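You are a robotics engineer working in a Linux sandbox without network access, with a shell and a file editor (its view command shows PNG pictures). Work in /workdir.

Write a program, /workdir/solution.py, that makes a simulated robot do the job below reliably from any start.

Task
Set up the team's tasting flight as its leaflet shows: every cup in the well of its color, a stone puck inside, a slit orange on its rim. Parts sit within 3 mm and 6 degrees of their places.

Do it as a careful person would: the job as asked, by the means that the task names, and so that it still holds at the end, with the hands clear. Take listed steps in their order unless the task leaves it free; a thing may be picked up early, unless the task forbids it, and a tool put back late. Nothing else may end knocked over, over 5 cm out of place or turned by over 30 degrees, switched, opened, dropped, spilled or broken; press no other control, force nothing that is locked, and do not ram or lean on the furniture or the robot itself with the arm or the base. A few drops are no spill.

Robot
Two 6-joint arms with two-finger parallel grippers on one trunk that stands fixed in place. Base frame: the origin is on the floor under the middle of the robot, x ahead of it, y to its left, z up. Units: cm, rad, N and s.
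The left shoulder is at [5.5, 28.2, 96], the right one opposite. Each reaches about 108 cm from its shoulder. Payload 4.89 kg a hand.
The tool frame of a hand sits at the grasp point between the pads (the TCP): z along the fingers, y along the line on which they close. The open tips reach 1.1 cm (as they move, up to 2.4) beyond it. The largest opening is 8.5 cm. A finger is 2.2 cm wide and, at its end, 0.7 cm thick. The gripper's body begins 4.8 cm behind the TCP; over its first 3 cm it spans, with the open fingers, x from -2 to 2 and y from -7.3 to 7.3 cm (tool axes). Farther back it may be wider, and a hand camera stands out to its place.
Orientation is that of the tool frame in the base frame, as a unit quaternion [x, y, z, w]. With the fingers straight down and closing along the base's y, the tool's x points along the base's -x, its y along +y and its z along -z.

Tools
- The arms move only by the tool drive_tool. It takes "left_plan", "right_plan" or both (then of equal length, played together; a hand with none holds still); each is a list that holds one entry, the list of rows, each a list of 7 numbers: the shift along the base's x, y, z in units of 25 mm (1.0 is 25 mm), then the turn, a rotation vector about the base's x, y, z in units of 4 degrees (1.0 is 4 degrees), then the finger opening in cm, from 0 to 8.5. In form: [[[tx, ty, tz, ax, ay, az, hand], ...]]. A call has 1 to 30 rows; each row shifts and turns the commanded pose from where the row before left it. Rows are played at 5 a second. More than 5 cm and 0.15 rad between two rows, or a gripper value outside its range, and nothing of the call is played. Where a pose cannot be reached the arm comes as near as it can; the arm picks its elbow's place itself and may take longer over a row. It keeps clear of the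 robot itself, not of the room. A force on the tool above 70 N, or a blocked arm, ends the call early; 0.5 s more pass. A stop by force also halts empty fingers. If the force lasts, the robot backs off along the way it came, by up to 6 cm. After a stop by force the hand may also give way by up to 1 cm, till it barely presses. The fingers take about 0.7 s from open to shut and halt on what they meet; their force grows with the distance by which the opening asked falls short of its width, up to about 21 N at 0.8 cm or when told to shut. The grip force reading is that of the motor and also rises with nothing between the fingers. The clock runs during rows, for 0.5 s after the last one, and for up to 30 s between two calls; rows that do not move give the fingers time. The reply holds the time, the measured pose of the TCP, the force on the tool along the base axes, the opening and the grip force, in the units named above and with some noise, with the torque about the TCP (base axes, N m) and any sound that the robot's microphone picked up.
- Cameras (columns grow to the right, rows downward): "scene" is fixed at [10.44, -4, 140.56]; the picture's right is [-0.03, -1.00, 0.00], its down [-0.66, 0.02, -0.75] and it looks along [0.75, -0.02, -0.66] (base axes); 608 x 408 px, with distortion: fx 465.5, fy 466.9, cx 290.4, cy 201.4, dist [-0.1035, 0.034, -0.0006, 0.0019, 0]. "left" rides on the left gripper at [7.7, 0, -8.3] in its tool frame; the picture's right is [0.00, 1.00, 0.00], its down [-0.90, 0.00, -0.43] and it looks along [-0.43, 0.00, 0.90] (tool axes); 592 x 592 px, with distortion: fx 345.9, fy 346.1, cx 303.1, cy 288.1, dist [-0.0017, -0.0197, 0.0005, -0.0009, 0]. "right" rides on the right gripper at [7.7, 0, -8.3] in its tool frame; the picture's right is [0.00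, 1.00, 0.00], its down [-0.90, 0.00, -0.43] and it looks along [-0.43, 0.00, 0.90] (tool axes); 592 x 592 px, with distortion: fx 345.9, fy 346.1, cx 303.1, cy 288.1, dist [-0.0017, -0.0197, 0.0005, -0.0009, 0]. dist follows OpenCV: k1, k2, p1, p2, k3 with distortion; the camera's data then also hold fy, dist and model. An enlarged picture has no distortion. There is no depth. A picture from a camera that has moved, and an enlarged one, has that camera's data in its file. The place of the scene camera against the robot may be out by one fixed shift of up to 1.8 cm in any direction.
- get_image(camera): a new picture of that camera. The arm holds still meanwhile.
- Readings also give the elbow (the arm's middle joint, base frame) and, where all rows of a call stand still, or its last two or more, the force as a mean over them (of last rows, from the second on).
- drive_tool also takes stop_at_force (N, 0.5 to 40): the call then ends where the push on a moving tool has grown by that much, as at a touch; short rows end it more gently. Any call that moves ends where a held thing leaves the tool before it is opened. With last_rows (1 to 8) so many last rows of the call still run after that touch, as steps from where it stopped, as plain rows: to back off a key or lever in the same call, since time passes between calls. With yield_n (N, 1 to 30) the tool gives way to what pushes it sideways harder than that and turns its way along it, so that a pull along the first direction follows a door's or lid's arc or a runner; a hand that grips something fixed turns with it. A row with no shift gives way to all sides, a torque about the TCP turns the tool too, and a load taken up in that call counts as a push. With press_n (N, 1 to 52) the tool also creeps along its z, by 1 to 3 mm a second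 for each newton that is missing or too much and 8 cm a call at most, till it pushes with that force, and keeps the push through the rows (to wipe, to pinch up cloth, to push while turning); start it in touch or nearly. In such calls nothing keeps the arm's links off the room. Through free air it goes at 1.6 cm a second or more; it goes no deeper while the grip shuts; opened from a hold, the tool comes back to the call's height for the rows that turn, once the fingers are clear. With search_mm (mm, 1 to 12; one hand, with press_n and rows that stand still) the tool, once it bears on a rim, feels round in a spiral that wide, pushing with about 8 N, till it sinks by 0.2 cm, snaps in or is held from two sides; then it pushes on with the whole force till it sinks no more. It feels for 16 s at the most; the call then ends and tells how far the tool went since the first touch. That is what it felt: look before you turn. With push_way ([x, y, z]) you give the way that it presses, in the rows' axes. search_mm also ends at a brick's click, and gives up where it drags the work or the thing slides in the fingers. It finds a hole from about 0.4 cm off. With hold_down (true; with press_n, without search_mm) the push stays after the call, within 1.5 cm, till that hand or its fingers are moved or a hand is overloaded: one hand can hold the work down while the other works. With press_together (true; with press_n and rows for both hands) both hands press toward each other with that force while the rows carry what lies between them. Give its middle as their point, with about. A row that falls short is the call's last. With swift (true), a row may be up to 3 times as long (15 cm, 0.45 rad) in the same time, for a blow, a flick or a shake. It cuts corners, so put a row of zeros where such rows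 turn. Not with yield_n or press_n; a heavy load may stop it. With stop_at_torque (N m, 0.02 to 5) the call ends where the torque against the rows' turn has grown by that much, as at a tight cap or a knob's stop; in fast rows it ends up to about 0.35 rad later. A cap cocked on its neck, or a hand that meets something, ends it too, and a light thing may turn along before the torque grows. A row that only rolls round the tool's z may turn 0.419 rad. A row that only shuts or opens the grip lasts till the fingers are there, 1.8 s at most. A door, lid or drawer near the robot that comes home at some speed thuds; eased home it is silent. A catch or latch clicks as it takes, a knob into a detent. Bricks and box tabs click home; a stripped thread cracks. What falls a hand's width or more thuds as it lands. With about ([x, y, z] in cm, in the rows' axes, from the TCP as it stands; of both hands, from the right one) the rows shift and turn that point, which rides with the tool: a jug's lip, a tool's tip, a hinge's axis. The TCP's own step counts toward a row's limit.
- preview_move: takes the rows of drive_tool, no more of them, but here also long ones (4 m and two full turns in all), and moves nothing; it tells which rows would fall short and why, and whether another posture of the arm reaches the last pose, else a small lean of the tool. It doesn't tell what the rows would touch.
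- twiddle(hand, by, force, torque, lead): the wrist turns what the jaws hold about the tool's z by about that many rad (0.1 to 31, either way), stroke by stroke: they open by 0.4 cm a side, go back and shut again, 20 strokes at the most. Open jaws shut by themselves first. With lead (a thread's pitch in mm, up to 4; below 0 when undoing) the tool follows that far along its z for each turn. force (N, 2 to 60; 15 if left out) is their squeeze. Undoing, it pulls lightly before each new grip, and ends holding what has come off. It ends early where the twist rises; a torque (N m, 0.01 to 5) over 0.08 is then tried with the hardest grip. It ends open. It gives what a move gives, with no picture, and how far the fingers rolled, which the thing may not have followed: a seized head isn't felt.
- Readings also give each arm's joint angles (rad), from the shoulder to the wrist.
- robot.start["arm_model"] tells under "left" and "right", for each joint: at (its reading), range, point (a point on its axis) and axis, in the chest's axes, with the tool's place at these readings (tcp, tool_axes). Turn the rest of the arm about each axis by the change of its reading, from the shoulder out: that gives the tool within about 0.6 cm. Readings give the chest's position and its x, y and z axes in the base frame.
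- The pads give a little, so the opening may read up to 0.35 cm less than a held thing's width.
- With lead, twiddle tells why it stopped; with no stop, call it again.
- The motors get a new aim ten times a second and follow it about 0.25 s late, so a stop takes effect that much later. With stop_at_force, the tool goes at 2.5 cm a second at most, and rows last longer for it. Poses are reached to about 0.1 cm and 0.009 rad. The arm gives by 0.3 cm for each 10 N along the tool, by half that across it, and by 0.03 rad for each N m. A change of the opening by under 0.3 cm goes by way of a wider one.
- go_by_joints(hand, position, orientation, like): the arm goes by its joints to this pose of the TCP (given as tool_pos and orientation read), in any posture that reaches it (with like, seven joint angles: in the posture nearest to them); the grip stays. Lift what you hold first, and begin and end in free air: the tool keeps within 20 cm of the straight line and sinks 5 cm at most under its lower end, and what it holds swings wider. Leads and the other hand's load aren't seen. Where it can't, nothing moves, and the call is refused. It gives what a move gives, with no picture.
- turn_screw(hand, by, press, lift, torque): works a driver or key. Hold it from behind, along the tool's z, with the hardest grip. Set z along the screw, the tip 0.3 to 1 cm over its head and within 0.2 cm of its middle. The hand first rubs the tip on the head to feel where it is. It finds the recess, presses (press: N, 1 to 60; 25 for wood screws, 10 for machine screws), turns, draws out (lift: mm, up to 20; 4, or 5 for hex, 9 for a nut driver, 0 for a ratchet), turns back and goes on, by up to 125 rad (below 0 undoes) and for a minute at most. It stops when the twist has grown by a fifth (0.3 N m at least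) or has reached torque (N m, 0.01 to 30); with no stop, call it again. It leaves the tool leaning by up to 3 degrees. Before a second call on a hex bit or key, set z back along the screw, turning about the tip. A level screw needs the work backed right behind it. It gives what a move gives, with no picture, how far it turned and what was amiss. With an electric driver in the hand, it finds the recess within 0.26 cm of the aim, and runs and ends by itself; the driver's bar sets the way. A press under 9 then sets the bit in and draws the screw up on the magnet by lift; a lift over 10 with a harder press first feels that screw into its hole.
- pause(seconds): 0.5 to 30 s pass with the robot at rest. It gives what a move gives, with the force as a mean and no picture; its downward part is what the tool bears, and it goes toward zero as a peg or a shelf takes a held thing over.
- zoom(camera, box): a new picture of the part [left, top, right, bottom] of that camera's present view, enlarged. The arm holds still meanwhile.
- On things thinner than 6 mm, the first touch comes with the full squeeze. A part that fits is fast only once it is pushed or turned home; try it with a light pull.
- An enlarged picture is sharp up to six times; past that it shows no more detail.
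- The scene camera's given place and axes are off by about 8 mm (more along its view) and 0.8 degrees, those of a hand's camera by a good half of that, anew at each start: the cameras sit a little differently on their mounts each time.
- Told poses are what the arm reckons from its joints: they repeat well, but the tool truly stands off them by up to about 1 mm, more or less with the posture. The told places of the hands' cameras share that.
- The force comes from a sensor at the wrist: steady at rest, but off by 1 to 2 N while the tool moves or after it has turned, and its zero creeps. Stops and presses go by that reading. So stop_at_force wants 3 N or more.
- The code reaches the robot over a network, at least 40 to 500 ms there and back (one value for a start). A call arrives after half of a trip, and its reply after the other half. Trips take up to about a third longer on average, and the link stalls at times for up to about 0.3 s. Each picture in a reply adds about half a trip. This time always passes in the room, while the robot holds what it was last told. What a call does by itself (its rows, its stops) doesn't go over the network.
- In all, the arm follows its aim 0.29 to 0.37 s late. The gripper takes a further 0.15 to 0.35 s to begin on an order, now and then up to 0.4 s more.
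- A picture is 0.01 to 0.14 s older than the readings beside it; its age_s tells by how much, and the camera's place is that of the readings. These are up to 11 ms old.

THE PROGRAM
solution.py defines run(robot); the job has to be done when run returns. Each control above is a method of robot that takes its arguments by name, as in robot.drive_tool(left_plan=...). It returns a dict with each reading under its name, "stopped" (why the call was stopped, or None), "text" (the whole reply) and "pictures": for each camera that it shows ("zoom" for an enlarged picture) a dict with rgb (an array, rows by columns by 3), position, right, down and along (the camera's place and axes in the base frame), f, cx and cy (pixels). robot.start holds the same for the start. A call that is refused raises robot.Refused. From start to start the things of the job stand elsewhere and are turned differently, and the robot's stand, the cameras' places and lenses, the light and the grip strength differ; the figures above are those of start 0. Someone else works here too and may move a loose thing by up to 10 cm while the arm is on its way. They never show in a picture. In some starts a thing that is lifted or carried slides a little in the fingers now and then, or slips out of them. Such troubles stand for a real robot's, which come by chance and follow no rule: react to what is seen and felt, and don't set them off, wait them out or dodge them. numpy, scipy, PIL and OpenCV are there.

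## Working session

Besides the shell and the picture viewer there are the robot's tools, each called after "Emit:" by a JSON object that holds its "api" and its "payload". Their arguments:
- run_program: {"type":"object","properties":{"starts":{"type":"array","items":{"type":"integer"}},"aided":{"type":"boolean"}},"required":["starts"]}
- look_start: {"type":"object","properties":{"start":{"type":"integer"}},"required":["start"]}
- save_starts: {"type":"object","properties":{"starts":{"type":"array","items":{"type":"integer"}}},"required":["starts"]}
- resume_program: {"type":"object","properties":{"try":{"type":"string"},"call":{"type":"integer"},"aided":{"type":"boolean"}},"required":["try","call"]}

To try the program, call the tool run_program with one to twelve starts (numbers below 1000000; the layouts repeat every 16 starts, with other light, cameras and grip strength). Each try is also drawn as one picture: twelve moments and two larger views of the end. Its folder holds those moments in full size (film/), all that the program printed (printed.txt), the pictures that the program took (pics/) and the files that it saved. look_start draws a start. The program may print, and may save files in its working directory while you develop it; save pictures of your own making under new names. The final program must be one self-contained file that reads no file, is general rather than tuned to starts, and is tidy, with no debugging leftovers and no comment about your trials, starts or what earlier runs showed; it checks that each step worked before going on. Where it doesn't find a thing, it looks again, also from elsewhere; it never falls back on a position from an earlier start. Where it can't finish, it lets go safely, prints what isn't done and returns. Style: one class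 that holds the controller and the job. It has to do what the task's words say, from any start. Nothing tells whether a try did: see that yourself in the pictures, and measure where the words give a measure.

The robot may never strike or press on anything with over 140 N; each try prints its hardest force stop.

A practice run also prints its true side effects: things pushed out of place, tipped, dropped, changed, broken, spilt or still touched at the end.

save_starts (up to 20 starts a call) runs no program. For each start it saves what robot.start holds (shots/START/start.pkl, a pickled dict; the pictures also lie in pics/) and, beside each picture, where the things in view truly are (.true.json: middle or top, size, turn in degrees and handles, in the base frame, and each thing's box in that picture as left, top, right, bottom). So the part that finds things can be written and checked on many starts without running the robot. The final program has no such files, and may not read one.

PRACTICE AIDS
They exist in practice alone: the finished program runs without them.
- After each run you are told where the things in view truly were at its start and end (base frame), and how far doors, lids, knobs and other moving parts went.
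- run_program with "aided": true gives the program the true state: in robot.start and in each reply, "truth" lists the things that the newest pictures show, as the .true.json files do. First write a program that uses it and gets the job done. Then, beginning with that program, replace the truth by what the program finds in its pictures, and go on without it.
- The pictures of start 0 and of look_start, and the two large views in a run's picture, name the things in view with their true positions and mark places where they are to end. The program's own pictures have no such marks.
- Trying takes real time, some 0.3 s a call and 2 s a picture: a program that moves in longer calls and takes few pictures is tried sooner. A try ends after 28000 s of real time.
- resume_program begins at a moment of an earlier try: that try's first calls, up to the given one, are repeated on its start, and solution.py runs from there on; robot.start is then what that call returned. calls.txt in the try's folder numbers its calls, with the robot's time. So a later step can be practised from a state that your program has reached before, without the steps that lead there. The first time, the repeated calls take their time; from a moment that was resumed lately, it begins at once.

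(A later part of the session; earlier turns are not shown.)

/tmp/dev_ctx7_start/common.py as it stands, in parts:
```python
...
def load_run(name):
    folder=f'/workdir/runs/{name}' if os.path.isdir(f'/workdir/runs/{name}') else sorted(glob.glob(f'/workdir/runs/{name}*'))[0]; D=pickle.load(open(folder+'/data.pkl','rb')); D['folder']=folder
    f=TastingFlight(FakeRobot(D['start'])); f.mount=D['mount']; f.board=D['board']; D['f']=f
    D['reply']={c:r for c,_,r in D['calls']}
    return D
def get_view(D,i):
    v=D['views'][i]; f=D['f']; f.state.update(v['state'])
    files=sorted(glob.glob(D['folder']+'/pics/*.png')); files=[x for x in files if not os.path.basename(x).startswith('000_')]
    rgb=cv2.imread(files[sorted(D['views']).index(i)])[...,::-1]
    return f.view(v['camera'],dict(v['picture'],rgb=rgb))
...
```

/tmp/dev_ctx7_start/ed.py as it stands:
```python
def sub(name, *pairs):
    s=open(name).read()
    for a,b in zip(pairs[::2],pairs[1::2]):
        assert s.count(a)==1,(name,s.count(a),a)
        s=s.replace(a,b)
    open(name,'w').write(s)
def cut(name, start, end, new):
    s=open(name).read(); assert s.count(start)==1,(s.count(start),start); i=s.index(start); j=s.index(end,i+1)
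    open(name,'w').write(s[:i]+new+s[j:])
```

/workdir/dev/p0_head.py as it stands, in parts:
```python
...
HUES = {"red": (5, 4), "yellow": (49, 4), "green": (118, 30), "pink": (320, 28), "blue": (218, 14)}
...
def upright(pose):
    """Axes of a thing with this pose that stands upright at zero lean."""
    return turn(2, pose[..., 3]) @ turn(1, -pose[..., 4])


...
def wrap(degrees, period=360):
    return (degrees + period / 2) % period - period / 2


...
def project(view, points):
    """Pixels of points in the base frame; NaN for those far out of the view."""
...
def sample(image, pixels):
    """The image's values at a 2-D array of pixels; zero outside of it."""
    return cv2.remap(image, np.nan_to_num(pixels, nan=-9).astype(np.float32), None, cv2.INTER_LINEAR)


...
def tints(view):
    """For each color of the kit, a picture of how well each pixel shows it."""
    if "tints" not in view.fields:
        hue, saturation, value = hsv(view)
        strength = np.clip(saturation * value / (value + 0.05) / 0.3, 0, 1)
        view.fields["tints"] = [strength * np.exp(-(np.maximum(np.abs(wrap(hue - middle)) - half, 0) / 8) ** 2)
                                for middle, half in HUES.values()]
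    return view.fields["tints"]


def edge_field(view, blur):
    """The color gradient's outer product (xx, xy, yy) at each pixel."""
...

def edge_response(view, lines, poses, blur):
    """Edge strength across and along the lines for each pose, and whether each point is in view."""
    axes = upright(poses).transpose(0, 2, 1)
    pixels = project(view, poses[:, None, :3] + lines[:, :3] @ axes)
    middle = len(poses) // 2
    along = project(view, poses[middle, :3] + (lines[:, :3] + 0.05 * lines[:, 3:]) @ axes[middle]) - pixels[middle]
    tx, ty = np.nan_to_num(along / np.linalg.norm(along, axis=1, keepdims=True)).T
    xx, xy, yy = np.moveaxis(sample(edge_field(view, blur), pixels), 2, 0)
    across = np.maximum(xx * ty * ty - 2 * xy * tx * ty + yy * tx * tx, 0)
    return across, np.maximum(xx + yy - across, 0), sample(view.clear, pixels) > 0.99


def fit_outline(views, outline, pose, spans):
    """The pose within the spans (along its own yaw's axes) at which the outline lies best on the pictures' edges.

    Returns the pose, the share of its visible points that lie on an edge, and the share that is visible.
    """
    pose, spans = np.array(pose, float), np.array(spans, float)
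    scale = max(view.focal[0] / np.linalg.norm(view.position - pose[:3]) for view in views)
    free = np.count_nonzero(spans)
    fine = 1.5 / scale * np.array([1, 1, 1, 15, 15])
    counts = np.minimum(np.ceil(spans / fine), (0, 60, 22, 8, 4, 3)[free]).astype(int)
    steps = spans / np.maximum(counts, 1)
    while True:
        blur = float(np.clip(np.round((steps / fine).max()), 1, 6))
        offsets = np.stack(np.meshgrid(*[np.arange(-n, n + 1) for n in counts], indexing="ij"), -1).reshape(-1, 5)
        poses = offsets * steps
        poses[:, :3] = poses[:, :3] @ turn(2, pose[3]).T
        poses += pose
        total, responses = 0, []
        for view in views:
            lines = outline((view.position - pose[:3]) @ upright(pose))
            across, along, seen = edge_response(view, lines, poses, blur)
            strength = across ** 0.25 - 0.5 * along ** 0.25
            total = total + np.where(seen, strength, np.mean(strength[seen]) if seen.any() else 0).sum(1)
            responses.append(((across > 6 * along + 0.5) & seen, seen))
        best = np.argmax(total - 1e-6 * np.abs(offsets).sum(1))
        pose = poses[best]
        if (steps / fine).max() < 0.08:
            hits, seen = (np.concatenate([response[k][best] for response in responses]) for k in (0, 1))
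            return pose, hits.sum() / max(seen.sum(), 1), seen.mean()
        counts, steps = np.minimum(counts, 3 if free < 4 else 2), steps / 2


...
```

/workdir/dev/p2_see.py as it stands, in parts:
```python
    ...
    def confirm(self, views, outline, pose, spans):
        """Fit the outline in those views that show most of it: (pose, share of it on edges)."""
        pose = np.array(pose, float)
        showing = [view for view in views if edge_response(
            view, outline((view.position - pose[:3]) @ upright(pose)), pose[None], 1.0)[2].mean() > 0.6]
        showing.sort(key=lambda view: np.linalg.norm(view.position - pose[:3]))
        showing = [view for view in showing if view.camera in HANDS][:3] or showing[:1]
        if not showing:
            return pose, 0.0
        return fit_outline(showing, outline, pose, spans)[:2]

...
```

Emit:
{"api": "run_program", "payload": {"starts": [114,115,116,117,118,120,132,133,134,135,136,137], "aided": true}}

```text
start 114: the program ran to its end; ended at 1632 s after 684 calls; force stops 0; side effects: none; picture: runs/029_start114/film.png
truly, at the start (base frame, cm): red tasting cup middle [86.4, -8.2, 76.8], turned -26.0 degrees; chilling stone puck middle [38.6, -0.1, 74.8], turned 51.0 degrees; orange half-wheel middle [69.0, -30.1, 75.9], turned 39.0 degrees; yellow tasting cup middle [65.5, 16.2, 76.8], turned 12.0 degrees; chilling stone puck middle [40.9, 7.7, 74.8], turned 85.0 degrees; orange half-wheel middle [71.8, -33.5, 75.9], turned 39.0 degrees; green tasting cup middle [98.5, -19.4, 76.8], turned 48.0 degrees; chilling stone puck middle [64.6, -24.4, 74.8], turned 150.0 degrees; orange half-wheel middle [74.5, -36.9, 75.9], turned 39.0 degrees; pink tasting cup middle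 [74.1, 7.0, 76.8], turned -139.0 degrees; chilling stone puck middle [46.5, -12.5, 74.8], turned 97.0 degrees; orange half-wheel middle [77.3, -40.4, 75.9], turned 39.0 degrees; blue tasting cup middle [80.4, -0.5, 76.8], turned -43.0 degrees; chilling stone puck middle [56.2, -12.4, 74.8], turned 81.0 degrees; orange half-wheel middle [80.1, -43.8, 75.9], turned 39.0 degrees; garnish rest middle [74.5, -36.9, 74.6], turned -51.0 degrees
truly, at the end (base frame, cm): red tasting cup middle [58.8, -2.2, 77.7], turned -15.0 degrees; chilling stone puck middle [64.9, -8.2, 77.1], turned 30.0 degrees; orange half-wheel middle [79.0, -19.5, 80.3], turned 8.0 degrees; yellow tasting cup middle [64.8, -8.2, 77.7], turned -7.0 degrees; chilling stone puck middle [58.8, -2.1, 77.1], turned 88.0 degrees; orange half-wheel middle [73.2, -13.7, 80.3], turned 10.0 degrees; green tasting cup middle [70.7, -14.1, 77.7], turned 57.0 degrees; chilling stone puck middle [70.9, -14.0, 77.1], turned 156.0 degrees; orange half-wheel middle [67.3, -7.7, 80.3], turned 10.0 degrees; pink tasting cup middle [76.6, -20.0, 77.7], turned -162.0 degrees; chilling stone puck middle [82.8, -26.0, 77.1], turned 80.0 degrees; orange half-wheel middle [75.6, -23.6, 77.2], turned -1.0 degrees; blue tasting cup middle [82.7, -26.0, 77.7], turned -63.0 degrees; chilling stone puck middle [76.6, -19.9, 77.1], turned 58.0 degrees; orange half-wheel middle [85.1, -25.5, 80.3], turned 10.0 degrees
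the right hand did not arrive (the held thing left the tool); looking again
the right hand did not arrive (the held thing left the tool); looking again
a fallen orange had to be drawn clear; looking again
a fallen orange had to be drawn clear; looking again
a fallen orange had to be drawn clear; looking again
a fallen orange had to be drawn clear; looking again
a fallen orange had to be drawn clear; looking again
a fallen orange had to be drawn clear; looking again
a fallen orange had to be drawn clear; looking again
Not done: the orange of the red well is not in its place
calls 684 time 1631.7

start 115: the program ran to its end; ended at 1123 s after 423 calls; force stops 0; side effects: none; picture: runs/029_start115/film.png
truly, at the start (base frame, cm): red tasting cup middle [78.6, -14.1, 76.8], turned 7.0 degrees; chilling stone puck middle [71.1, -4.3, 74.8], turned 28.0 degrees; orange half-wheel middle [84.2, -21.5, 75.9], turned 47.0 degrees; yellow tasting cup middle [78.5, 25.3, 76.8], turned 71.0 degrees; chilling stone puck middle [63.2, 1.7, 74.8], turned -112.0 degrees; orange half-wheel middle [87.4, -24.5, 75.9], turned 47.0 degrees; green tasting cup middle [102.6, -1.1, 76.8], turned -104.0 degrees; chilling stone puck middle [55.6, 7.7, 74.8], turned 92.0 degrees; orange half-wheel middle [90.6, -27.5, 75.9], turned 47.0 degrees; pink tasting cup middle [85.2, 15.5, 76.8], turned -96.0 degrees; chilling stone puck middle [72.9, -9.9, 74.8], turned 41.0 degrees; orange half-wheel middle [93.8, -30.5, 75.9], turned 47.0 degrees; blue tasting cup middle [92.8, 8.0, 76.8], turned -67.0 degrees; chilling stone puck middle [72.9, -18.0, 74.8], turned -140.0 degrees; orange half-wheel middle [96.9, -33.6, 75.9], turned 47.0 degrees; garnish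 rest middle [90.6, -27.5, 74.6], turned -43.0 degrees
truly, at the end (base frame, cm): red tasting cup middle [69.4, 8.4, 77.7], turned 27.0 degrees; chilling stone puck middle [93.4, -15.3, 77.1], turned 18.0 degrees; orange half-wheel middle [83.7, -3.1, 80.3], turned 11.0 degrees; yellow tasting cup middle [75.4, 2.4, 77.7], turned 51.0 degrees; chilling stone puck middle [69.5, 8.3, 77.1], turned -123.0 degrees; orange half-wheel middle [77.8, 3.0, 80.3], turned 10.0 degrees; green tasting cup middle [81.3, -3.6, 77.7], turned -104.0 degrees; chilling stone puck middle [87.4, -9.4, 77.1], turned 147.0 degrees; orange half-wheel middle [71.8, 8.8, 80.3], turned -169.0 degrees; pink tasting cup middle [87.3, -9.4, 77.7], turned -105.0 degrees; chilling stone puck middle [75.4, 2.5, 77.1], turned 56.0 degrees; orange half-wheel middle [95.6, -14.9, 80.3], turned 11.0 degrees; blue tasting cup middle [93.3, -15.4, 77.7], turned -77.0 degrees; chilling stone puck middle [81.3, -3.5, 77.1], turned -128.0 degrees; orange half-wheel middle [89.8, -8.9, 80.3], turned 11.0 degrees
the hand met something over the puck; looking again
the right hand did not arrive (the held thing left the tool); looking again
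the right hand did not arrive (the held thing left the tool); looking again
The tasting flight is set up.
calls 423 time 1122.5

start 116: the program ran to its end; ended at 3036 s after 1375 calls; force stops 0; side effects: none; picture: runs/029_start116/film.png
truly, at the start (base frame, cm): red tasting cup middle [83.7, -4.3, 76.8], turned 13.0 degrees; chilling stone puck middle [48.5, 17.4, 74.8], turned -43.0 degrees; orange half-wheel middle [70.5, -32.2, 75.9], turned 52.0 degrees; yellow tasting cup middle [36.9, 0.5, 76.8], turned -56.0 degrees; chilling stone puck middle [61.6, 19.7, 74.8], turned -30.0 degrees; orange half-wheel middle [74.0, -34.9, 75.9], turned 52.0 degrees; green tasting cup middle [95.5, -16.4, 76.8], turned -106.0 degrees; chilling stone puck middle [62.9, -18.7, 74.8], turned 148.0 degrees; orange half-wheel middle [77.4, -37.7, 75.9], turned 52.0 degrees; pink tasting cup middle [50.9, -15.3, 76.8], turned -127.0 degrees; chilling stone puck middle [56.6, -20.5, 74.8], turned -61.0 degrees; orange half-wheel middle [80.9, -40.4, 75.9], turned 52.0 degrees; blue tasting cup middle [74.7, 7.8, 76.8], turned 17.0 degrees; chilling stone puck middle [67.1, -24.0, 74.8], turned 29.0 degrees; orange half-wheel middle [84.4, -43.1, 75.9], turned 52.0 degrees; garnish rest middle [77.4, -37.7, 74.6], turned -38.0 degrees
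truly, at the end (base frame, cm): red tasting cup middle [58.9, -2.2, 77.7], turned 23.0 degrees; chilling stone puck middle [70.7, -14.1, 77.1], turned -65.0 degrees; orange half-wheel middle [85.0, -25.4, 80.3], turned 10.0 degrees; yellow tasting cup middle [64.7, -8.3, 77.7], turned -46.0 degrees; chilling stone puck middle [58.9, -2.2, 77.1], turned -49.0 degrees; orange half-wheel middle [67.2, -7.8, 80.3], turned 10.0 degrees; green tasting cup middle [70.7, -14.1, 77.7], turned -106.0 degrees; chilling stone puck middle [82.8, -25.3, 77.1], turned 136.0 degrees; orange half-wheel middle [79.1, -19.5, 80.3], turned 10.0 degrees; pink tasting cup middle [76.6, -20.0, 77.7], turned -137.0 degrees; chilling stone puck middle [64.8, -8.2, 77.1], turned -54.0 degrees; orange half-wheel middle [73.2, -13.7, 80.3], turned 10.0 degrees; blue tasting cup middle [82.6, -26.0, 77.7], turned 2.0 degrees; chilling stone puck middle [76.7, -20.0, 77.1], turned 27.0 degrees; orange half-wheel middle [88.5, -25.9, 76.7], turned 32.0 degrees
the right hand did not arrive (the held thing left the tool); looking again
a fallen orange had to be drawn clear; looking again
a fallen orange had to be drawn clear; looking again
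the puck does not come to the middle of its cup; looking again
the puck does not come to the middle of its cup; looking again
the puck does not come to the middle of its cup; looking again
the puck does not come to the middle of its cup; looking again
the puck does not come to the middle of its cup; looking again
the slice is not between the fingers; looking again
the right hand did not arrive (the held thing left the tool); looking again
a fallen orange had to be drawn clear; looking again
a fallen orange had to be drawn clear; looking again
a fallen orange had to be drawn clear; looking again
a fallen orange had to be drawn clear; looking again
a fallen orange had to be drawn clear; looking again
a fallen orange had to be drawn clear; looking again
the fingers cannot get at the orange; looking again
the fingers cannot get at the orange; looking again
the fingers cannot get at the orange; looking again
the fingers cannot get at the orange; looking again
Not done: the orange of the red well is not in its place; the puck of the blue well is not flat in the middle of its cup; the finished flight was not checked
calls 1375 time 3036.3

start 117: the program ran to its end; ended at 1178 s after 495 calls; force stops 0; side effects: none; picture: runs/029_start117/film.png
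truly, at the start (base frame, cm): red tasting cup middle [80.6, 2.0, 76.8], turned -26.0 degrees; chilling stone puck middle [45.5, 5.6, 74.8], turned -66.0 degrees; orange half-wheel middle [77.6, -30.7, 75.9], turned 50.0 degrees; yellow tasting cup middle [48.5, 0.0, 76.8], turned -46.0 degrees; chilling stone puck middle [49.3, -9.4, 74.8], turned -131.0 degrees; orange half-wheel middle [81.0, -33.5, 75.9], turned 50.0 degrees; green tasting cup middle [91.7, -6.4, 76.8], turned -130.0 degrees; chilling stone puck middle [60.1, -22.4, 74.8], turned 57.0 degrees; orange half-wheel middle [84.4, -36.4, 75.9], turned 50.0 degrees; pink tasting cup middle [66.3, 21.5, 76.8], turned 128.0 degrees; chilling stone puck middle [72.6, -21.6, 74.8], turned 101.0 degrees; orange half-wheel middle [87.7, -39.2, 75.9], turned 50.0 degrees; blue tasting cup middle [58.6, -11.7, 76.8], turned -165.0 degrees; chilling stone puck middle [68.5, -17.2, 74.8], turned -84.0 degrees; orange half-wheel middle [91.1, -42.0, 75.9], turned 50.0 degrees; hockey stick serving board middle [77.7, -9.7, 74.9], turned -45.0 degrees
truly, at the end (base frame, cm): red tasting cup middle [62.4, 1.3, 77.7], turned -36.0 degrees; chilling stone puck middle [80.3, -16.5, 77.1], turned -86.0 degrees; orange half-wheel middle [88.6, -21.9, 80.3], turned 11.0 degrees; yellow tasting cup middle [68.3, -4.8, 77.7], turned -46.0 degrees; chilling stone puck middle [86.2, -22.5, 77.1], turned -141.0 degrees; orange half-wheel middle [64.8, 1.6, 80.3], turned 11.0 degrees; green tasting cup middle [74.3, -10.7, 77.7], turned -130.0 degrees; chilling stone puck middle [62.4, 1.4, 77.1], turned 78.0 degrees; orange half-wheel middle [76.7, -10.2, 80.3], turned 10.0 degrees; pink tasting cup middle [80.2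, -16.5, 77.7], turned 98.0 degrees; chilling stone puck middle [74.4, -10.6, 77.1], turned 112.0 degrees; orange half-wheel middle [82.7, -16.0, 80.3], turned 11.0 degrees; blue tasting cup middle [86.1, -22.4, 77.7], turned -176.0 degrees; chilling stone puck middle [68.4, -4.7, 77.1], turned -82.0 degrees; orange half-wheel middle [70.8, -4.3, 80.3], turned -169.0 degrees
the right hand did not arrive (the held thing left the tool); looking again
the orange is not between the fingers; looking again
the right hand did not arrive (the held thing left the tool); looking again
The tasting flight is set up.
calls 495 time 1177.7

start 118: the program ran to its end; ended at 1076 s after 514 calls; force stops 0; side effects: none; picture: runs/029_start118/film.png
truly, at the start (base frame, cm): red tasting cup middle [85.0, -6.5, 76.8], turned -23.0 degrees; chilling stone puck middle [53.8, -13.5, 74.8], turned -162.0 degrees; orange half-wheel middle [75.1, -33.3, 75.9], turned 45.0 degrees; yellow tasting cup middle [39.6, 8.8, 76.8], turned 6.0 degrees; chilling stone puck middle [47.0, -3.0, 74.8], turned 178.0 degrees; orange half-wheel middle [78.2, -36.5, 75.9], turned 45.0 degrees; green tasting cup middle [92.7, -12.9, 76.8], turned -32.0 degrees; chilling stone puck middle [71.4, 9.6, 74.8], turned 60.0 degrees; orange half-wheel middle [81.3, -39.6, 75.9], turned 45.0 degrees; pink tasting cup middle [80.1, 3.3, 76.8], turned -78.0 degrees; chilling stone puck middle [72.0, -40.5, 74.8], turned 177.0 degrees; orange half-wheel middle [84.4, -42.7, 75.9], turned 45.0 degrees; blue tasting cup middle [66.9, -27.1, 76.8], turned -47.0 degrees; chilling stone puck middle [51.9, -7.6, 74.8], turned -130.0 degrees; orange half-wheel middle [87.5, -45.9,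 75.9], turned 45.0 degrees; garnish rest middle [81.3, -39.6, 74.6], turned -45.0 degrees
truly, at the end (base frame, cm): red tasting cup middle [58.8, -2.3, 77.7], turned -13.0 degrees; chilling stone puck middle [58.8, -2.2, 77.1], turned -155.0 degrees; orange half-wheel middle [67.3, -7.8, 80.3], turned 10.0 degrees; yellow tasting cup middle [64.8, -8.3, 77.7], turned 6.0 degrees; chilling stone puck middle [76.6, -20.0, 77.1], turned 154.0 degrees; orange half-wheel middle [67.5, -20.0, 75.1], turned 95.0 degrees; green tasting cup middle [70.7, -14.1, 77.7], turned -32.0 degrees; chilling stone puck middle [64.9, -8.2, 77.1], turned 60.0 degrees; orange half-wheel middle [79.0, -19.6, 80.3], turned 10.0 degrees; pink tasting cup middle [76.6, -20.1, 77.7], turned -88.0 degrees; chilling stone puck middle [82.6, -26.0, 77.1], turned -174.0 degrees; orange half-wheel middle [85.0, -25.6, 80.3], turned 10.0 degrees; blue tasting cup middle [82.6, -26.0, 77.7], turned -47.0 degrees; chilling stone puck middle [70.8, -14.0, 77.1], turned -130.0 degrees; orange half-wheel middle [73.2, -13.6, 80.3], turned 10.0 degrees
the puck is not where it should be; looking again
the right hand did not arrive (the held thing left the tool); looking again
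the right hand did not arrive (the held thing left the tool); looking again
a fallen orange had to be drawn clear; looking again
a fallen orange had to be drawn clear; looking again
a fallen orange had to be drawn clear; looking again
a fallen orange had to be drawn clear; looking again
Not done: the orange of the red well is not in its place
calls 514 time 1075.6

start 120: the program ran to its end; ended at 2930 s after 845 calls; force stops 0; side effects: none; picture: runs/029_start120/film.png
truly, at the start (base frame, cm): red tasting cup middle [88.6, -6.0, 76.8], turned -17.0 degrees; chilling stone puck middle [45.9, -6.3, 74.8], turned -24.0 degrees; orange half-wheel middle [77.6, -29.7, 75.9], turned 44.0 degrees; yellow tasting cup middle [67.4, -17.9, 76.8], turned -24.0 degrees; chilling stone puck middle [74.4, 27.5, 74.8], turned -174.0 degrees; orange half-wheel middle [80.7, -32.8, 75.9], turned 44.0 degrees; green tasting cup middle [104.0, -18.4, 76.8], turned 136.0 degrees; chilling stone puck middle [45.2, 7.3, 74.8], turned -116.0 degrees; orange half-wheel middle [83.8, -36.0, 75.9], turned 44.0 degrees; pink tasting cup middle [75.6, 7.7, 76.8], turned -44.0 degrees; chilling stone puck middle [56.5, -11.9, 74.8], turned 115.0 degrees; orange half-wheel middle [86.8, -39.2, 75.9], turned 44.0 degrees; blue tasting cup middle [84.5, 1.5, 76.8], turned -53.0 degrees; chilling stone puck middle [62.8, -23.4, 74.8], turned 123.0 degrees; orange half-wheel middle [89.9, -42.3, 75.9], turned 44.0 degrees; garnish rest middle [83.8, -36.0, 74.6], turned -46.0 degrees
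truly, at the end (base frame, cm): red tasting cup middle [62.4, 1.2, 77.7], turned -7.0 degrees; chilling stone puck middle [62.6, 1.2, 77.1], turned -31.0 degrees; orange half-wheel middle [86.6, -11.9, 75.4], turned -152.0 degrees; yellow tasting cup middle [68.3, -4.7, 77.7], turned -14.0 degrees; chilling stone puck middle [74.4, -10.5, 77.1], turned 167.0 degrees; orange half-wheel middle [76.8, -10.1, 80.3], turned 10.0 degrees; green tasting cup middle [74.3, -10.6, 77.7], turned 146.0 degrees; chilling stone puck middle [68.3, -4.7, 77.1], turned -134.0 degrees; orange half-wheel middle [82.6, -16.2, 80.3], turned 11.0 degrees; pink tasting cup middle [80.2, -16.6, 77.7], turned -54.0 degrees; chilling stone puck middle [80.4, -16.6, 77.1], turned 109.0 degrees; orange half-wheel middle [70.8, -4.2, 80.3], turned 10.0 degrees; blue tasting cup middle [86.2, -22.5, 77.7], turned -73.0 degrees; chilling stone puck middle [86.3, -22.5, 77.1], turned 125.0 degrees; orange half-wheel middle [64.8, 1.6, 80.3], turned 10.0 degrees
the right hand did not arrive (the held thing left the tool); looking again
the right hand did not arrive (the held thing left the tool); looking again
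no orange is found within reach; looking again
no orange is found within reach; looking again
no orange is found within reach; looking again
no orange is found within reach; looking again
no orange is found within reach; looking again
Not done: the orange of the blue well is not in its place
calls 845 time 2930.3

start 132: the program ran to its end; ended at 870 s after 410 calls; force stops 0; side effects: none; picture: runs/029_start132/film.png
truly, at the start (base frame, cm): red tasting cup middle [83.7, -4.3, 76.8], turned 13.0 degrees; chilling stone puck middle [48.5, 17.4, 74.8], turned -43.0 degrees; orange half-wheel middle [70.5, -32.2, 75.9], turned 52.0 degrees; yellow tasting cup middle [36.9, 0.5, 76.8], turned -56.0 degrees; chilling stone puck middle [61.6, 19.7, 74.8], turned -30.0 degrees; orange half-wheel middle [74.0, -34.9, 75.9], turned 52.0 degrees; green tasting cup middle [95.5, -16.4, 76.8], turned -106.0 degrees; chilling stone puck middle [62.9, -18.7, 74.8], turned 148.0 degrees; orange half-wheel middle [77.4, -37.7, 75.9], turned 52.0 degrees; pink tasting cup middle [50.9, -15.3, 76.8], turned -127.0 degrees; chilling stone puck middle [56.6, -20.5, 74.8], turned -61.0 degrees; orange half-wheel middle [80.9, -40.4, 75.9], turned 52.0 degrees; blue tasting cup middle [74.7, 7.8, 76.8], turned 17.0 degrees; chilling stone puck middle [67.1, -24.0, 74.8], turned 29.0 degrees; orange half-wheel middle [84.4, -43.1, 75.9], turned 52.0 degrees; garnish rest middle [77.4, -37.7, 74.6], turned -38.0 degrees
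truly, at the end (base frame, cm): red tasting cup middle [58.9, -2.4, 77.7], turned 23.0 degrees; chilling stone puck middle [70.9, -14.2, 77.1], turned -67.0 degrees; orange half-wheel middle [85.0, -25.7, 80.3], turned 10.0 degrees; yellow tasting cup middle [64.8, -8.2, 77.7], turned -50.0 degrees; chilling stone puck middle [58.9, -2.3, 77.1], turned -49.0 degrees; orange half-wheel middle [73.2, -13.8, 80.3], turned 10.0 degrees; green tasting cup middle [70.8, -14.2, 77.7], turned -107.0 degrees; chilling stone puck middle [82.6, -26.1, 77.1], turned 131.0 degrees; orange half-wheel middle [79.1, -19.6, 80.3], turned 10.0 degrees; pink tasting cup middle [76.7, -20.1, 77.7], turned -138.0 degrees; chilling stone puck middle [64.9, -8.2, 77.1], turned -54.0 degrees; orange half-wheel middle [67.2, -7.8, 80.3], turned 10.0 degrees; blue tasting cup middle [82.6, -26.1, 77.7], turned -3.0 degrees; chilling stone puck middle [76.7, -20.0, 77.1], turned 26.0 degrees; orange half-wheel middle [61.3, -1.9, 80.3], turned 10.0 degrees
the left hand did not arrive (the held thing left the tool); looking again
the cup is not where it should be; looking again
the right hand did not arrive (the held thing left the tool); looking again
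The tasting flight is set up.
calls 410 time 870.0

start 133: the program ran to its end; ended at 3435 s after 863 calls; force stops 0; side effects: none; picture: runs/029_start133/film.png
truly, at the start (base frame, cm): red tasting cup middle [80.6, 2.0, 76.8], turned -26.0 degrees; chilling stone puck middle [45.5, 5.6, 74.8], turned -66.0 degrees; orange half-wheel middle [77.6, -30.7, 75.9], turned 50.0 degrees; yellow tasting cup middle [48.5, 0.0, 76.8], turned -46.0 degrees; chilling stone puck middle [49.3, -9.4, 74.8], turned -131.0 degrees; orange half-wheel middle [81.0, -33.5, 75.9], turned 50.0 degrees; green tasting cup middle [91.7, -6.4, 76.8], turned -130.0 degrees; chilling stone puck middle [60.1, -22.4, 74.8], turned 57.0 degrees; orange half-wheel middle [84.4, -36.4, 75.9], turned 50.0 degrees; pink tasting cup middle [66.3, 21.5, 76.8], turned 128.0 degrees; chilling stone puck middle [72.6, -21.6, 74.8], turned 101.0 degrees; orange half-wheel middle [87.7, -39.2, 75.9], turned 50.0 degrees; blue tasting cup middle [58.6, -11.7, 76.8], turned -165.0 degrees; chilling stone puck middle [68.5, -17.2, 74.8], turned -84.0 degrees; orange half-wheel middle [91.1, -42.0, 75.9], turned 50.0 degrees; hockey stick serving board middle [77.7, -9.7, 74.9], turned -45.0 degrees
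truly, at the end (base frame, cm): red tasting cup middle [62.4, 1.3, 77.7], turned -36.0 degrees; chilling stone puck middle [80.4, -16.4, 77.1], turned -87.0 degrees; orange half-wheel middle [64.9, 1.7, 80.3], turned 10.0 degrees; yellow tasting cup middle [68.3, -4.8, 77.7], turned -55.0 degrees; chilling stone puck middle [68.4, -4.7, 77.1], turned -121.0 degrees; orange half-wheel middle [82.6, -16.1, 80.3], turned 10.0 degrees; green tasting cup middle [109.9, -7.2, 76.6], turned 24.0 degrees; chilling stone puck middle [62.5, 1.3, 77.1], turned 79.0 degrees; orange half-wheel middle [70.7, -4.3, 80.3], turned 10.0 degrees; pink tasting cup middle [80.2, -16.5, 77.7], turned 99.0 degrees; chilling stone puck middle [86.1, -22.5, 77.1], turned 101.0 degrees; orange half-wheel middle [88.5, -22.1, 80.3], turned 10.0 degrees; blue tasting cup middle [86.1, -22.5, 77.7], turned -176.0 degrees; chilling stone puck middle [68.5, -17.2, 74.8], turned -84.0 degrees; orange half-wheel middle [91.1, -42.0, 75.9], turned 50.0 degrees
the right hand did not arrive (the held thing left the tool); looking again
no cup is found within reach; looking again
no cup is found within reach; looking again
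no cup is found within reach; looking again
no cup is found within reach; looking again
no cup is found within reach; looking again
the puck is not where it should be; looking again
Not done: the cup of the green well is not in its place; the puck of the green well is not in its place; the orange of the green well is not in its place
calls 863 time 3434.6

start 134: the program did not end by itself; ended at 371 s after 106 calls; force stops 0; side effects: none; picture: runs/029_start134/film.png
truly, at the start (base frame, cm): red tasting cup middle [85.0, -6.5, 76.8], turned -23.0 degrees; chilling stone puck middle [53.8, -13.5, 74.8], turned -162.0 degrees; orange half-wheel middle [75.1, -33.3, 75.9], turned 45.0 degrees; yellow tasting cup middle [39.6, 8.8, 76.8], turned 6.0 degrees; chilling stone puck middle [47.0, -3.0, 74.8], turned 178.0 degrees; orange half-wheel middle [78.2, -36.5, 75.9], turned 45.0 degrees; green tasting cup middle [92.7, -12.9, 76.8], turned -32.0 degrees; chilling stone puck middle [71.4, 9.6, 74.8], turned 60.0 degrees; orange half-wheel middle [81.3, -39.6, 75.9], turned 45.0 degrees; pink tasting cup middle [80.1, 3.3, 76.8], turned -78.0 degrees; chilling stone puck middle [72.0, -40.5, 74.8], turned 177.0 degrees; orange half-wheel middle [84.4, -42.7, 75.9], turned 45.0 degrees; blue tasting cup middle [66.9, -27.1, 76.8], turned -47.0 degrees; chilling stone puck middle [51.9, -7.6, 74.8], turned -130.0 degrees; orange half-wheel middle [87.5, -45.9, 75.9], turned 45.0 degrees; hockey stick serving board middle [74.2, -13.2, 74.9], turned -45.0 degrees
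truly, at the end (base frame, cm): red tasting cup middle [85.3, -6.2, 76.8], turned -22.0 degrees; chilling stone puck middle [53.8, -13.5, 74.8], turned -162.0 degrees; orange half-wheel middle [75.1, -33.3, 75.9], turned 45.0 degrees; yellow tasting cup middle [39.6, 8.8, 76.8], turned 6.0 degrees; chilling stone puck middle [47.0, -3.0, 74.8], turned 178.0 degrees; orange half-wheel middle [78.2, -36.5, 75.9], turned 45.0 degrees; green tasting cup middle [81.6, -10.2, 76.6], turned -45.0 degrees; chilling stone puck middle [71.4, 9.6, 74.8], turned 60.0 degrees; orange half-wheel middle [81.3, -39.6, 75.9], turned 45.0 degrees; pink tasting cup middle [80.1, 3.3, 76.8], turned -78.0 degrees; chilling stone puck middle [72.0, -40.5, 74.8], turned 177.0 degrees; orange half-wheel middle [84.4, -42.7, 75.9], turned 45.0 degrees; blue tasting cup middle [66.9, -27.1, 76.8], turned -47.0 degrees; chilling stone puck middle [51.9, -7.6, 74.8], turned -130.0 degrees; orange half-wheel middle [87.5, -45.9, 75.9], turned 45.0 degrees; garnish rest middle [81.3, -39.6, 74.6], turned -45.0 degrees
the right hand did not arrive (the held thing left the tool); looking again

start 135: the program ran to its end; ended at 796 s after 349 calls; force stops 0; side effects: none; picture: runs/029_start135/film.png
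truly, at the start (base frame, cm): red tasting cup middle [90.5, -2.5, 76.8], turned 128.0 degrees; chilling stone puck middle [52.9, 20.6, 74.8], turned 19.0 degrees; orange half-wheel middle [80.2, -31.5, 75.9], turned 44.0 degrees; yellow tasting cup middle [50.7, -0.6, 76.8], turned -22.0 degrees; chilling stone puck middle [50.1, 15.6, 74.8], turned -146.0 degrees; orange half-wheel middle [83.3, -34.6, 75.9], turned 44.0 degrees; green tasting cup middle [97.2, -5.9, 76.8], turned 48.0 degrees; chilling stone puck middle [64.9, -14.0, 74.8], turned -76.0 degrees; orange half-wheel middle [86.3, -37.8, 75.9], turned 44.0 degrees; pink tasting cup middle [76.0, 9.4, 76.8], turned -59.0 degrees; chilling stone puck middle [45.5, 5.9, 74.8], turned -6.0 degrees; orange half-wheel middle [89.4, -41.0, 75.9], turned 44.0 degrees; blue tasting cup middle [84.5, 5.0, 76.8], turned 19.0 degrees; chilling stone puck middle [69.5, -19.0, 74.8], turned -171.0 degrees; orange half-wheel middle [92.4, -44.1, 75.9], turned 44.0 degrees; hockey stick serving board middle [77.7, -9.7, 74.9], turned -45.0 degrees
truly, at the end (base frame, cm): red tasting cup middle [62.3, 1.3, 77.7], turned 35.0 degrees; chilling stone puck middle [68.4, -4.6, 77.1], turned 2.0 degrees; orange half-wheel middle [70.7, -4.1, 80.3], turned 10.0 degrees; yellow tasting cup middle [68.3, -4.6, 77.7], turned -22.0 degrees; chilling stone puck middle [74.4, -10.5, 77.1], turned -174.0 degrees; orange half-wheel middle [64.8, 1.8, 80.3], turned 10.0 degrees; green tasting cup middle [74.3, -10.6, 77.7], turned 48.0 degrees; chilling stone puck middle [86.2, -22.4, 77.1], turned -82.0 degrees; orange half-wheel middle [82.6, -16.0, 80.3], turned 10.0 degrees; pink tasting cup middle [80.1, -16.6, 77.7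], turned -69.0 degrees; chilling stone puck middle [62.4, 1.4, 77.1], turned -16.0 degrees; orange half-wheel middle [76.7, -10.1, 80.3], turned 10.0 degrees; blue tasting cup middle [86.1, -22.4, 77.7], turned -1.0 degrees; chilling stone puck middle [80.2, -16.5, 77.1], turned -171.0 degrees; orange half-wheel middle [88.5, -21.9, 80.3], turned 10.0 degrees
the left hand did not arrive (the held thing left the tool); looking again
the right hand did not arrive (the held thing left the tool); looking again
The tasting flight is set up.
calls 349 time 796.2

start 136: the program ran to its end; ended at 1932 s after 799 calls; force stops 0; side effects: none; picture: runs/029_start136/film.png
truly, at the start (base frame, cm): red tasting cup middle [88.6, -6.0, 76.8], turned -17.0 degrees; chilling stone puck middle [45.9, -6.3, 74.8], turned -24.0 degrees; orange half-wheel middle [77.6, -29.7, 75.9], turned 44.0 degrees; yellow tasting cup middle [67.4, -17.9, 76.8], turned -24.0 degrees; chilling stone puck middle [74.4, 27.5, 74.8], turned -174.0 degrees; orange half-wheel middle [80.7, -32.8, 75.9], turned 44.0 degrees; green tasting cup middle [104.0, -18.4, 76.8], turned 136.0 degrees; chilling stone puck middle [45.2, 7.3, 74.8], turned -116.0 degrees; orange half-wheel middle [83.8, -36.0, 75.9], turned 44.0 degrees; pink tasting cup middle [75.6, 7.7, 76.8], turned -44.0 degrees; chilling stone puck middle [56.5, -11.9, 74.8], turned 115.0 degrees; orange half-wheel middle [86.8, -39.2, 75.9], turned 44.0 degrees; blue tasting cup middle [84.5, 1.5, 76.8], turned -53.0 degrees; chilling stone puck middle [62.8, -23.4, 74.8], turned 123.0 degrees; orange half-wheel middle [89.9, -42.3, 75.9], turned 44.0 degrees; garnish rest middle [83.8, -36.0, 74.6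], turned -46.0 degrees
truly, at the end (base frame, cm): red tasting cup middle [62.4, 1.2, 77.7], turned -7.0 degrees; chilling stone puck middle [62.4, 1.2, 77.1], turned -31.0 degrees; orange half-wheel middle [82.6, -16.1, 80.3], turned 10.0 degrees; yellow tasting cup middle [68.4, -4.6, 77.7], turned -15.0 degrees; chilling stone puck middle [74.3, -10.6, 77.1], turned 154.0 degrees; orange half-wheel middle [76.6, -10.2, 80.3], turned 10.0 degrees; green tasting cup middle [74.2, -10.6, 77.7], turned 176.0 degrees; chilling stone puck middle [80.3, -16.3, 77.1], turned -146.0 degrees; orange half-wheel middle [71.5, -23.6, 74.3], turned 0.0 degrees; pink tasting cup middle [80.1, -16.5, 77.7], turned -57.0 degrees; chilling stone puck middle [68.3, -4.6, 77.1], turned 121.0 degrees; orange half-wheel middle [64.8, 1.7, 80.3], turned 10.0 degrees; blue tasting cup middle [86.2, -22.6, 77.7], turned -72.0 degrees; chilling stone puck middle [86.2, -22.5, 77.1], turned 127.0 degrees; orange half-wheel middle [70.8, -4.1, 80.3], turned 10.0 degrees
the cup is not where it should be; looking again
the cup did not come up; looking again
the left hand did not arrive (stopped in row 10 (left hand): the held thing left the tool; the commanded pose is now the measured one); looking again
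the puck did not come up; looking again
the right hand did not arrive (the held thing left the tool); looking again
no orange is found within reach; looking again
a fallen orange had to be drawn clear; looking again
the right hand did not arrive (the held thing left the tool); looking again
a fallen orange had to be drawn clear; looking again
a fallen orange had to be drawn clear; looking again
a fallen orange had to be drawn clear; looking again
the orange is not where it should be; looking again
Not done: the orange of the blue well is not in its place
calls 799 time 1931.5

start 137: the program ran to its end; ended at 2110 s after 683 calls; force stops 0; side effects: none; picture: runs/029_start137/film.png
truly, at the start (base frame, cm): red tasting cup middle [86.9, -10.1, 76.8], turned -52.0 degrees; chilling stone puck middle [73.1, 10.3, 74.8], turned 153.0 degrees; orange half-wheel middle [71.0, -32.2, 75.9], turned 47.0 degrees; yellow tasting cup middle [68.8, 18.7, 76.8], turned 60.0 degrees; chilling stone puck middle [66.0, -28.3, 74.8], turned -136.0 degrees; orange half-wheel middle [74.2, -35.2, 75.9], turned 47.0 degrees; green tasting cup middle [96.6, -17.3, 76.8], turned -64.0 degrees; chilling stone puck middle [40.6, -2.6, 74.8], turned 37.0 degrees; orange half-wheel middle [77.4, -38.2, 75.9], turned 47.0 degrees; pink tasting cup middle [71.4, 2.1, 76.8], turned -45.0 degrees; chilling stone puck middle [52.0, -8.3, 74.8], turned -34.0 degrees; orange half-wheel middle [80.7, -41.2, 75.9], turned 47.0 degrees; blue tasting cup middle [80.7, -1.8, 76.8], turned -60.0 degrees; chilling stone puck middle [56.0, -12.4, 74.8], turned -30.0 degrees; orange half-wheel middle [83.9, -44.2, 75.9], turned 47.0 degrees; hockey stick serving board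 middle [74.2, -13.2, 74.9], turned -45.0 degrees
truly, at the end (base frame, cm): red tasting cup middle [58.9, -2.3, 77.7], turned -32.0 degrees; chilling stone puck middle [64.7, -8.3, 77.1], turned 145.0 degrees; orange half-wheel middle [68.7, -10.1, 77.2], turned 24.0 degrees; yellow tasting cup middle [64.7, -8.2, 77.7], turned 37.0 degrees; chilling stone puck middle [82.6, -26.0, 77.1], turned -125.0 degrees; orange half-wheel middle [67.2, -7.8, 80.3], turned 10.0 degrees; green tasting cup middle [70.7, -14.1, 77.7], turned -63.0 degrees; chilling stone puck middle [58.9, -2.2, 77.1], turned 52.0 degrees; orange half-wheel middle [73.2, -13.6, 80.3], turned 10.0 degrees; pink tasting cup middle [76.6, -20.1, 77.7], turned -66.0 degrees; chilling stone puck middle [70.8, -14.0, 77.1], turned -49.0 degrees; orange half-wheel middle [79.1, -19.7, 80.3], turned 10.0 degrees; blue tasting cup middle [82.7, -26.0, 77.7], turned -71.0 degrees; chilling stone puck middle [76.7, -20.1, 77.1], turned -50.0 degrees; orange half-wheel middle [85.1, -25.6, 80.3], turned 10.0 degrees
the right hand did not arrive (the held thing left the tool); looking again
the right hand did not arrive (the held thing left the tool); looking again
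no orange is found within reach; looking again
no orange is found within reach; looking again
no orange is found within reach; looking again
no orange is found within reach; looking again
Not done: the orange of the red well is not in its place
calls 683 time 2110.3
```

```bash
cd /workdir
ls runs/029_start134; cat runs/029_start134/printed.txt; tail -8 runs/029_start134/calls.txt | cut -c1-220; ls -la --time-style=full-iso runs/029_start134/pics | tail -4; ls -la --time-style=full-iso runs/029_start134 runs/029_start133/trace.txt; free -m
```

```text
calls.txt
film
film.png
pics
printed.txt
solution.py
the right hand did not arrive (the held thing left the tool); looking again
99 325.7 s get_image
100 362.6 s drive_tool
101 363.6 s drive_tool
102 363.7 s get_image
103 367.4 s drive_tool
104 367.5 s get_image
105 371.1 s drive_tool
106 371.3 s get_image
-rw-r--r-- 1 agent agent    271 1970-01-01 00:00:00.000000000 +0000 129_right.json
-rw-r--r-- 1 agent agent 434959 1970-01-01 00:00:00.000000000 +0000 129_right.png
-rw-r--r-- 1 agent agent    277 1970-01-01 00:00:00.000000000 +0000 131_right.json
-rw-r--r-- 1 agent agent 466263 1970-01-01 00:00:00.000000000 +0000 131_right.png
-rw-r--r-- 1 agent agent 107439 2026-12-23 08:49:02.561586733 +0000 runs/029_start133/trace.txt

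runs/029_start134:
total 1832
drwxr-xr-x   4 agent agent    4096 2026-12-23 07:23:18.695759841 +0000 .
drwxr-xr-x 136 agent agent    4096 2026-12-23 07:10:35.295727642 +0000 ..
-rw-r--r--   1 agent agent    2230 1970-01-01 00:00:00.000000000 +0000 calls.txt
drwxr-xr-x   2 agent agent    4096 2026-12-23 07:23:18.679759840 +0000 film
-rw-r--r--   1 agent agent 1752980 1970-01-01 00:00:00.000000000 +0000 film.png
drwxr-xr-x   2 agent agent    4096 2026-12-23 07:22:11.781844895 +0000 pics
-rw-r--r--   1 agent agent      76 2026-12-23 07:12:17.847824101 +0000 printed.txt
-rw-r--r--   1 agent agent   94456 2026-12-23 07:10:33.012004437 +0000 solution.py
               total        used        free      shared  buff/cache   available
Mem:            3984         295        3763          13          99        3689
Swap:              0           0           0
```

```bash
cd /workdir/dev; python3 - <<'E'
from ed import *
cut('p0_head.py','def edge_response(','def fit_outline(','''def edge_response(view, lines, pose, poses, blur):
    """Edge strength across and along the lines for each of the poses near a pose, and whether each point is in view."""
    pixels = project(view, poses[:, None, :3] + lines[:, :3] @ upright(poses).transpose(0, 2, 1))
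    start, end = (project(view, pose[:3] + (lines[:, :3] + step * lines[:, 3:]) @ upright(pose).T) for step in (0, 0.05))
    tx, ty = np.nan_to_num((end - start) / np.linalg.norm(end - start, axis=1, keepdims=True)).T
    xx, xy, yy = np.moveaxis(sample(edge_field(view, blur), pixels), 2, 0)
    across = np.maximum(xx * ty * ty - 2 * xy * tx * ty + yy * tx * tx, 0)
    return across, np.maximum(xx + yy - across, 0), sample(view.clear, pixels) > 0.99


def edge_scores(view, lines, pose, poses, blur):
    """How well the lines lie on edges at each of the poses; a point that is not in view counts as the mean."""
    sums, counts = [], []
    for some in np.array_split(poses, 1 + len(poses) // 300):
        across, along, seen = edge_response(view, lines, pose, some, blur)
        sums.append(((across ** 0.25 - 0.5 * along ** 0.25) * seen).sum(1))
        counts.append(seen.sum(1))
    sums, counts = np.concatenate(sums), np.concatenate(counts)
    return sums + (len(lines) - counts) * sums.sum() / max(counts.sum(), 1)


def outline_shares(views, outline, pose):
    """The share of the outline's visible points that lie on an edge, and the share that is visible."""
    across, along, seen = np.concatenate([edge_response(
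        view, outline((view.position - pose[:3]) @ upright(pose)), pose, pose[None], 1.0) for view in views], axis=2)
    return ((across > 6 * along + 0.5) * seen).sum() / max(seen.sum(), 1), seen.mean()


''')
cut('p0_head.py','''    """The pose within the spans (along''','''    pose, spans = np.array(pose''','''    """The pose within the spans (along its own yaw's axes) at which the outline lies best on edges, and its shares."""
''')
cut('p0_head.py','''        total, responses = 0, []''','''        counts, steps = np.minimum(counts, 3''','''        total = sum(edge_scores(view, outline((view.position - pose[:3]) @ upright(pose)), pose, poses, blur)
                    for view in views)
        pose = poses[np.argmax(total - 1e-6 * np.abs(offsets).sum(1))]
        if (steps / fine).max() < 0.08:
            return pose, *outline_shares(views, outline, pose)
''')
sub('p0_head.py','''    return cv2.remap(image, np.nan_to_num(pixels, nan=-9).astype(np.float32), None, cv2.INTER_LINEAR)''',
'''    return cv2.remap(np.float32(image), np.float32(np.nan_to_num(pixels, nan=-9)), None, cv2.INTER_LINEAR)''',
'''        view.fields["tints"] = [strength * np.exp(-(np.maximum(np.abs(wrap(hue - middle)) - half, 0) / 8) ** 2)
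                                for middle, half in HUES.values()]''','''        view.fields["tints"] = [np.float16(strength * np.exp(-(np.maximum(abs(wrap(hue - middle)) - half, 0) / 8) ** 2))
                                for middle, half in HUES.values()]''')
sub('p2_see.py','''        showing = [view for view in views if edge_response(
            view, outline((view.position - pose[:3]) @ upright(pose)), pose[None], 1.0)[2].mean() > 0.6]
''','''        showing = [view for view in views if outline_shares([view], outline, pose)[1] > 0.6]
''')
E
python3 -c "
import numpy as np
a=np.ones((3,3),np.float32); print(np.float32(a) is a)"; python3 t75.py
cat > t76.py <<'E'
from common import *
# the reworked fit against the fits recorded in a run
D=load_run('029_start135'); worst=[]
for ids,name,pose,spans,res in D['fits'][::2]:
    if name not in globals() or len(ids)>1 or name=='well_outline': continue
    try: v=get_view(D,ids[0])
    except Exception as e: continue
    r=fit_outline([v],globals()[name],pose,spans)
    worst.append((np.abs(r[0]-res[0])[:3].max().round(3),round(r[1]-res[1],2),name[:5]))
print(len(worst),sorted(worst)[::-1][:8])
E
python3 t76.py
```

```text
True
imports 94
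loaded 95
board 190 1.0546705722808838
stock 242 4.467093229293823
78 [[1.0, 'tints'], [1.0, 'tints'], [1.0, 'tints'], [1.0, 'tints'], [1.0, 'tints'], [1.0, 'tints'], [1.0, 'tints'], [1.0, 'tints'], [1.0, 'tints'], [1.0, 'tints'], [1.0, 'tints']]
fallen 365 37.39851427078247
52 [(np.float64(0.01), np.float64(-0.06), 'puck_'), (np.float64(0.005), np.float64(-0.06), 'puck_'), (np.float64(0.005), np.float64(-0.08), 'puck_'), (np.float64(0.0), np.float64(0.01), 'orang'), (np.float64(0.0), np.float64(0.0), 'rim_o'), (np.float64(0.0), np.float64(0.0), 'rim_o'), (np.float64(0.0), np.float64(0.0), 'rim_o'), (np.float64(0.0), np.float64(0.0), 'rim_o')]
```

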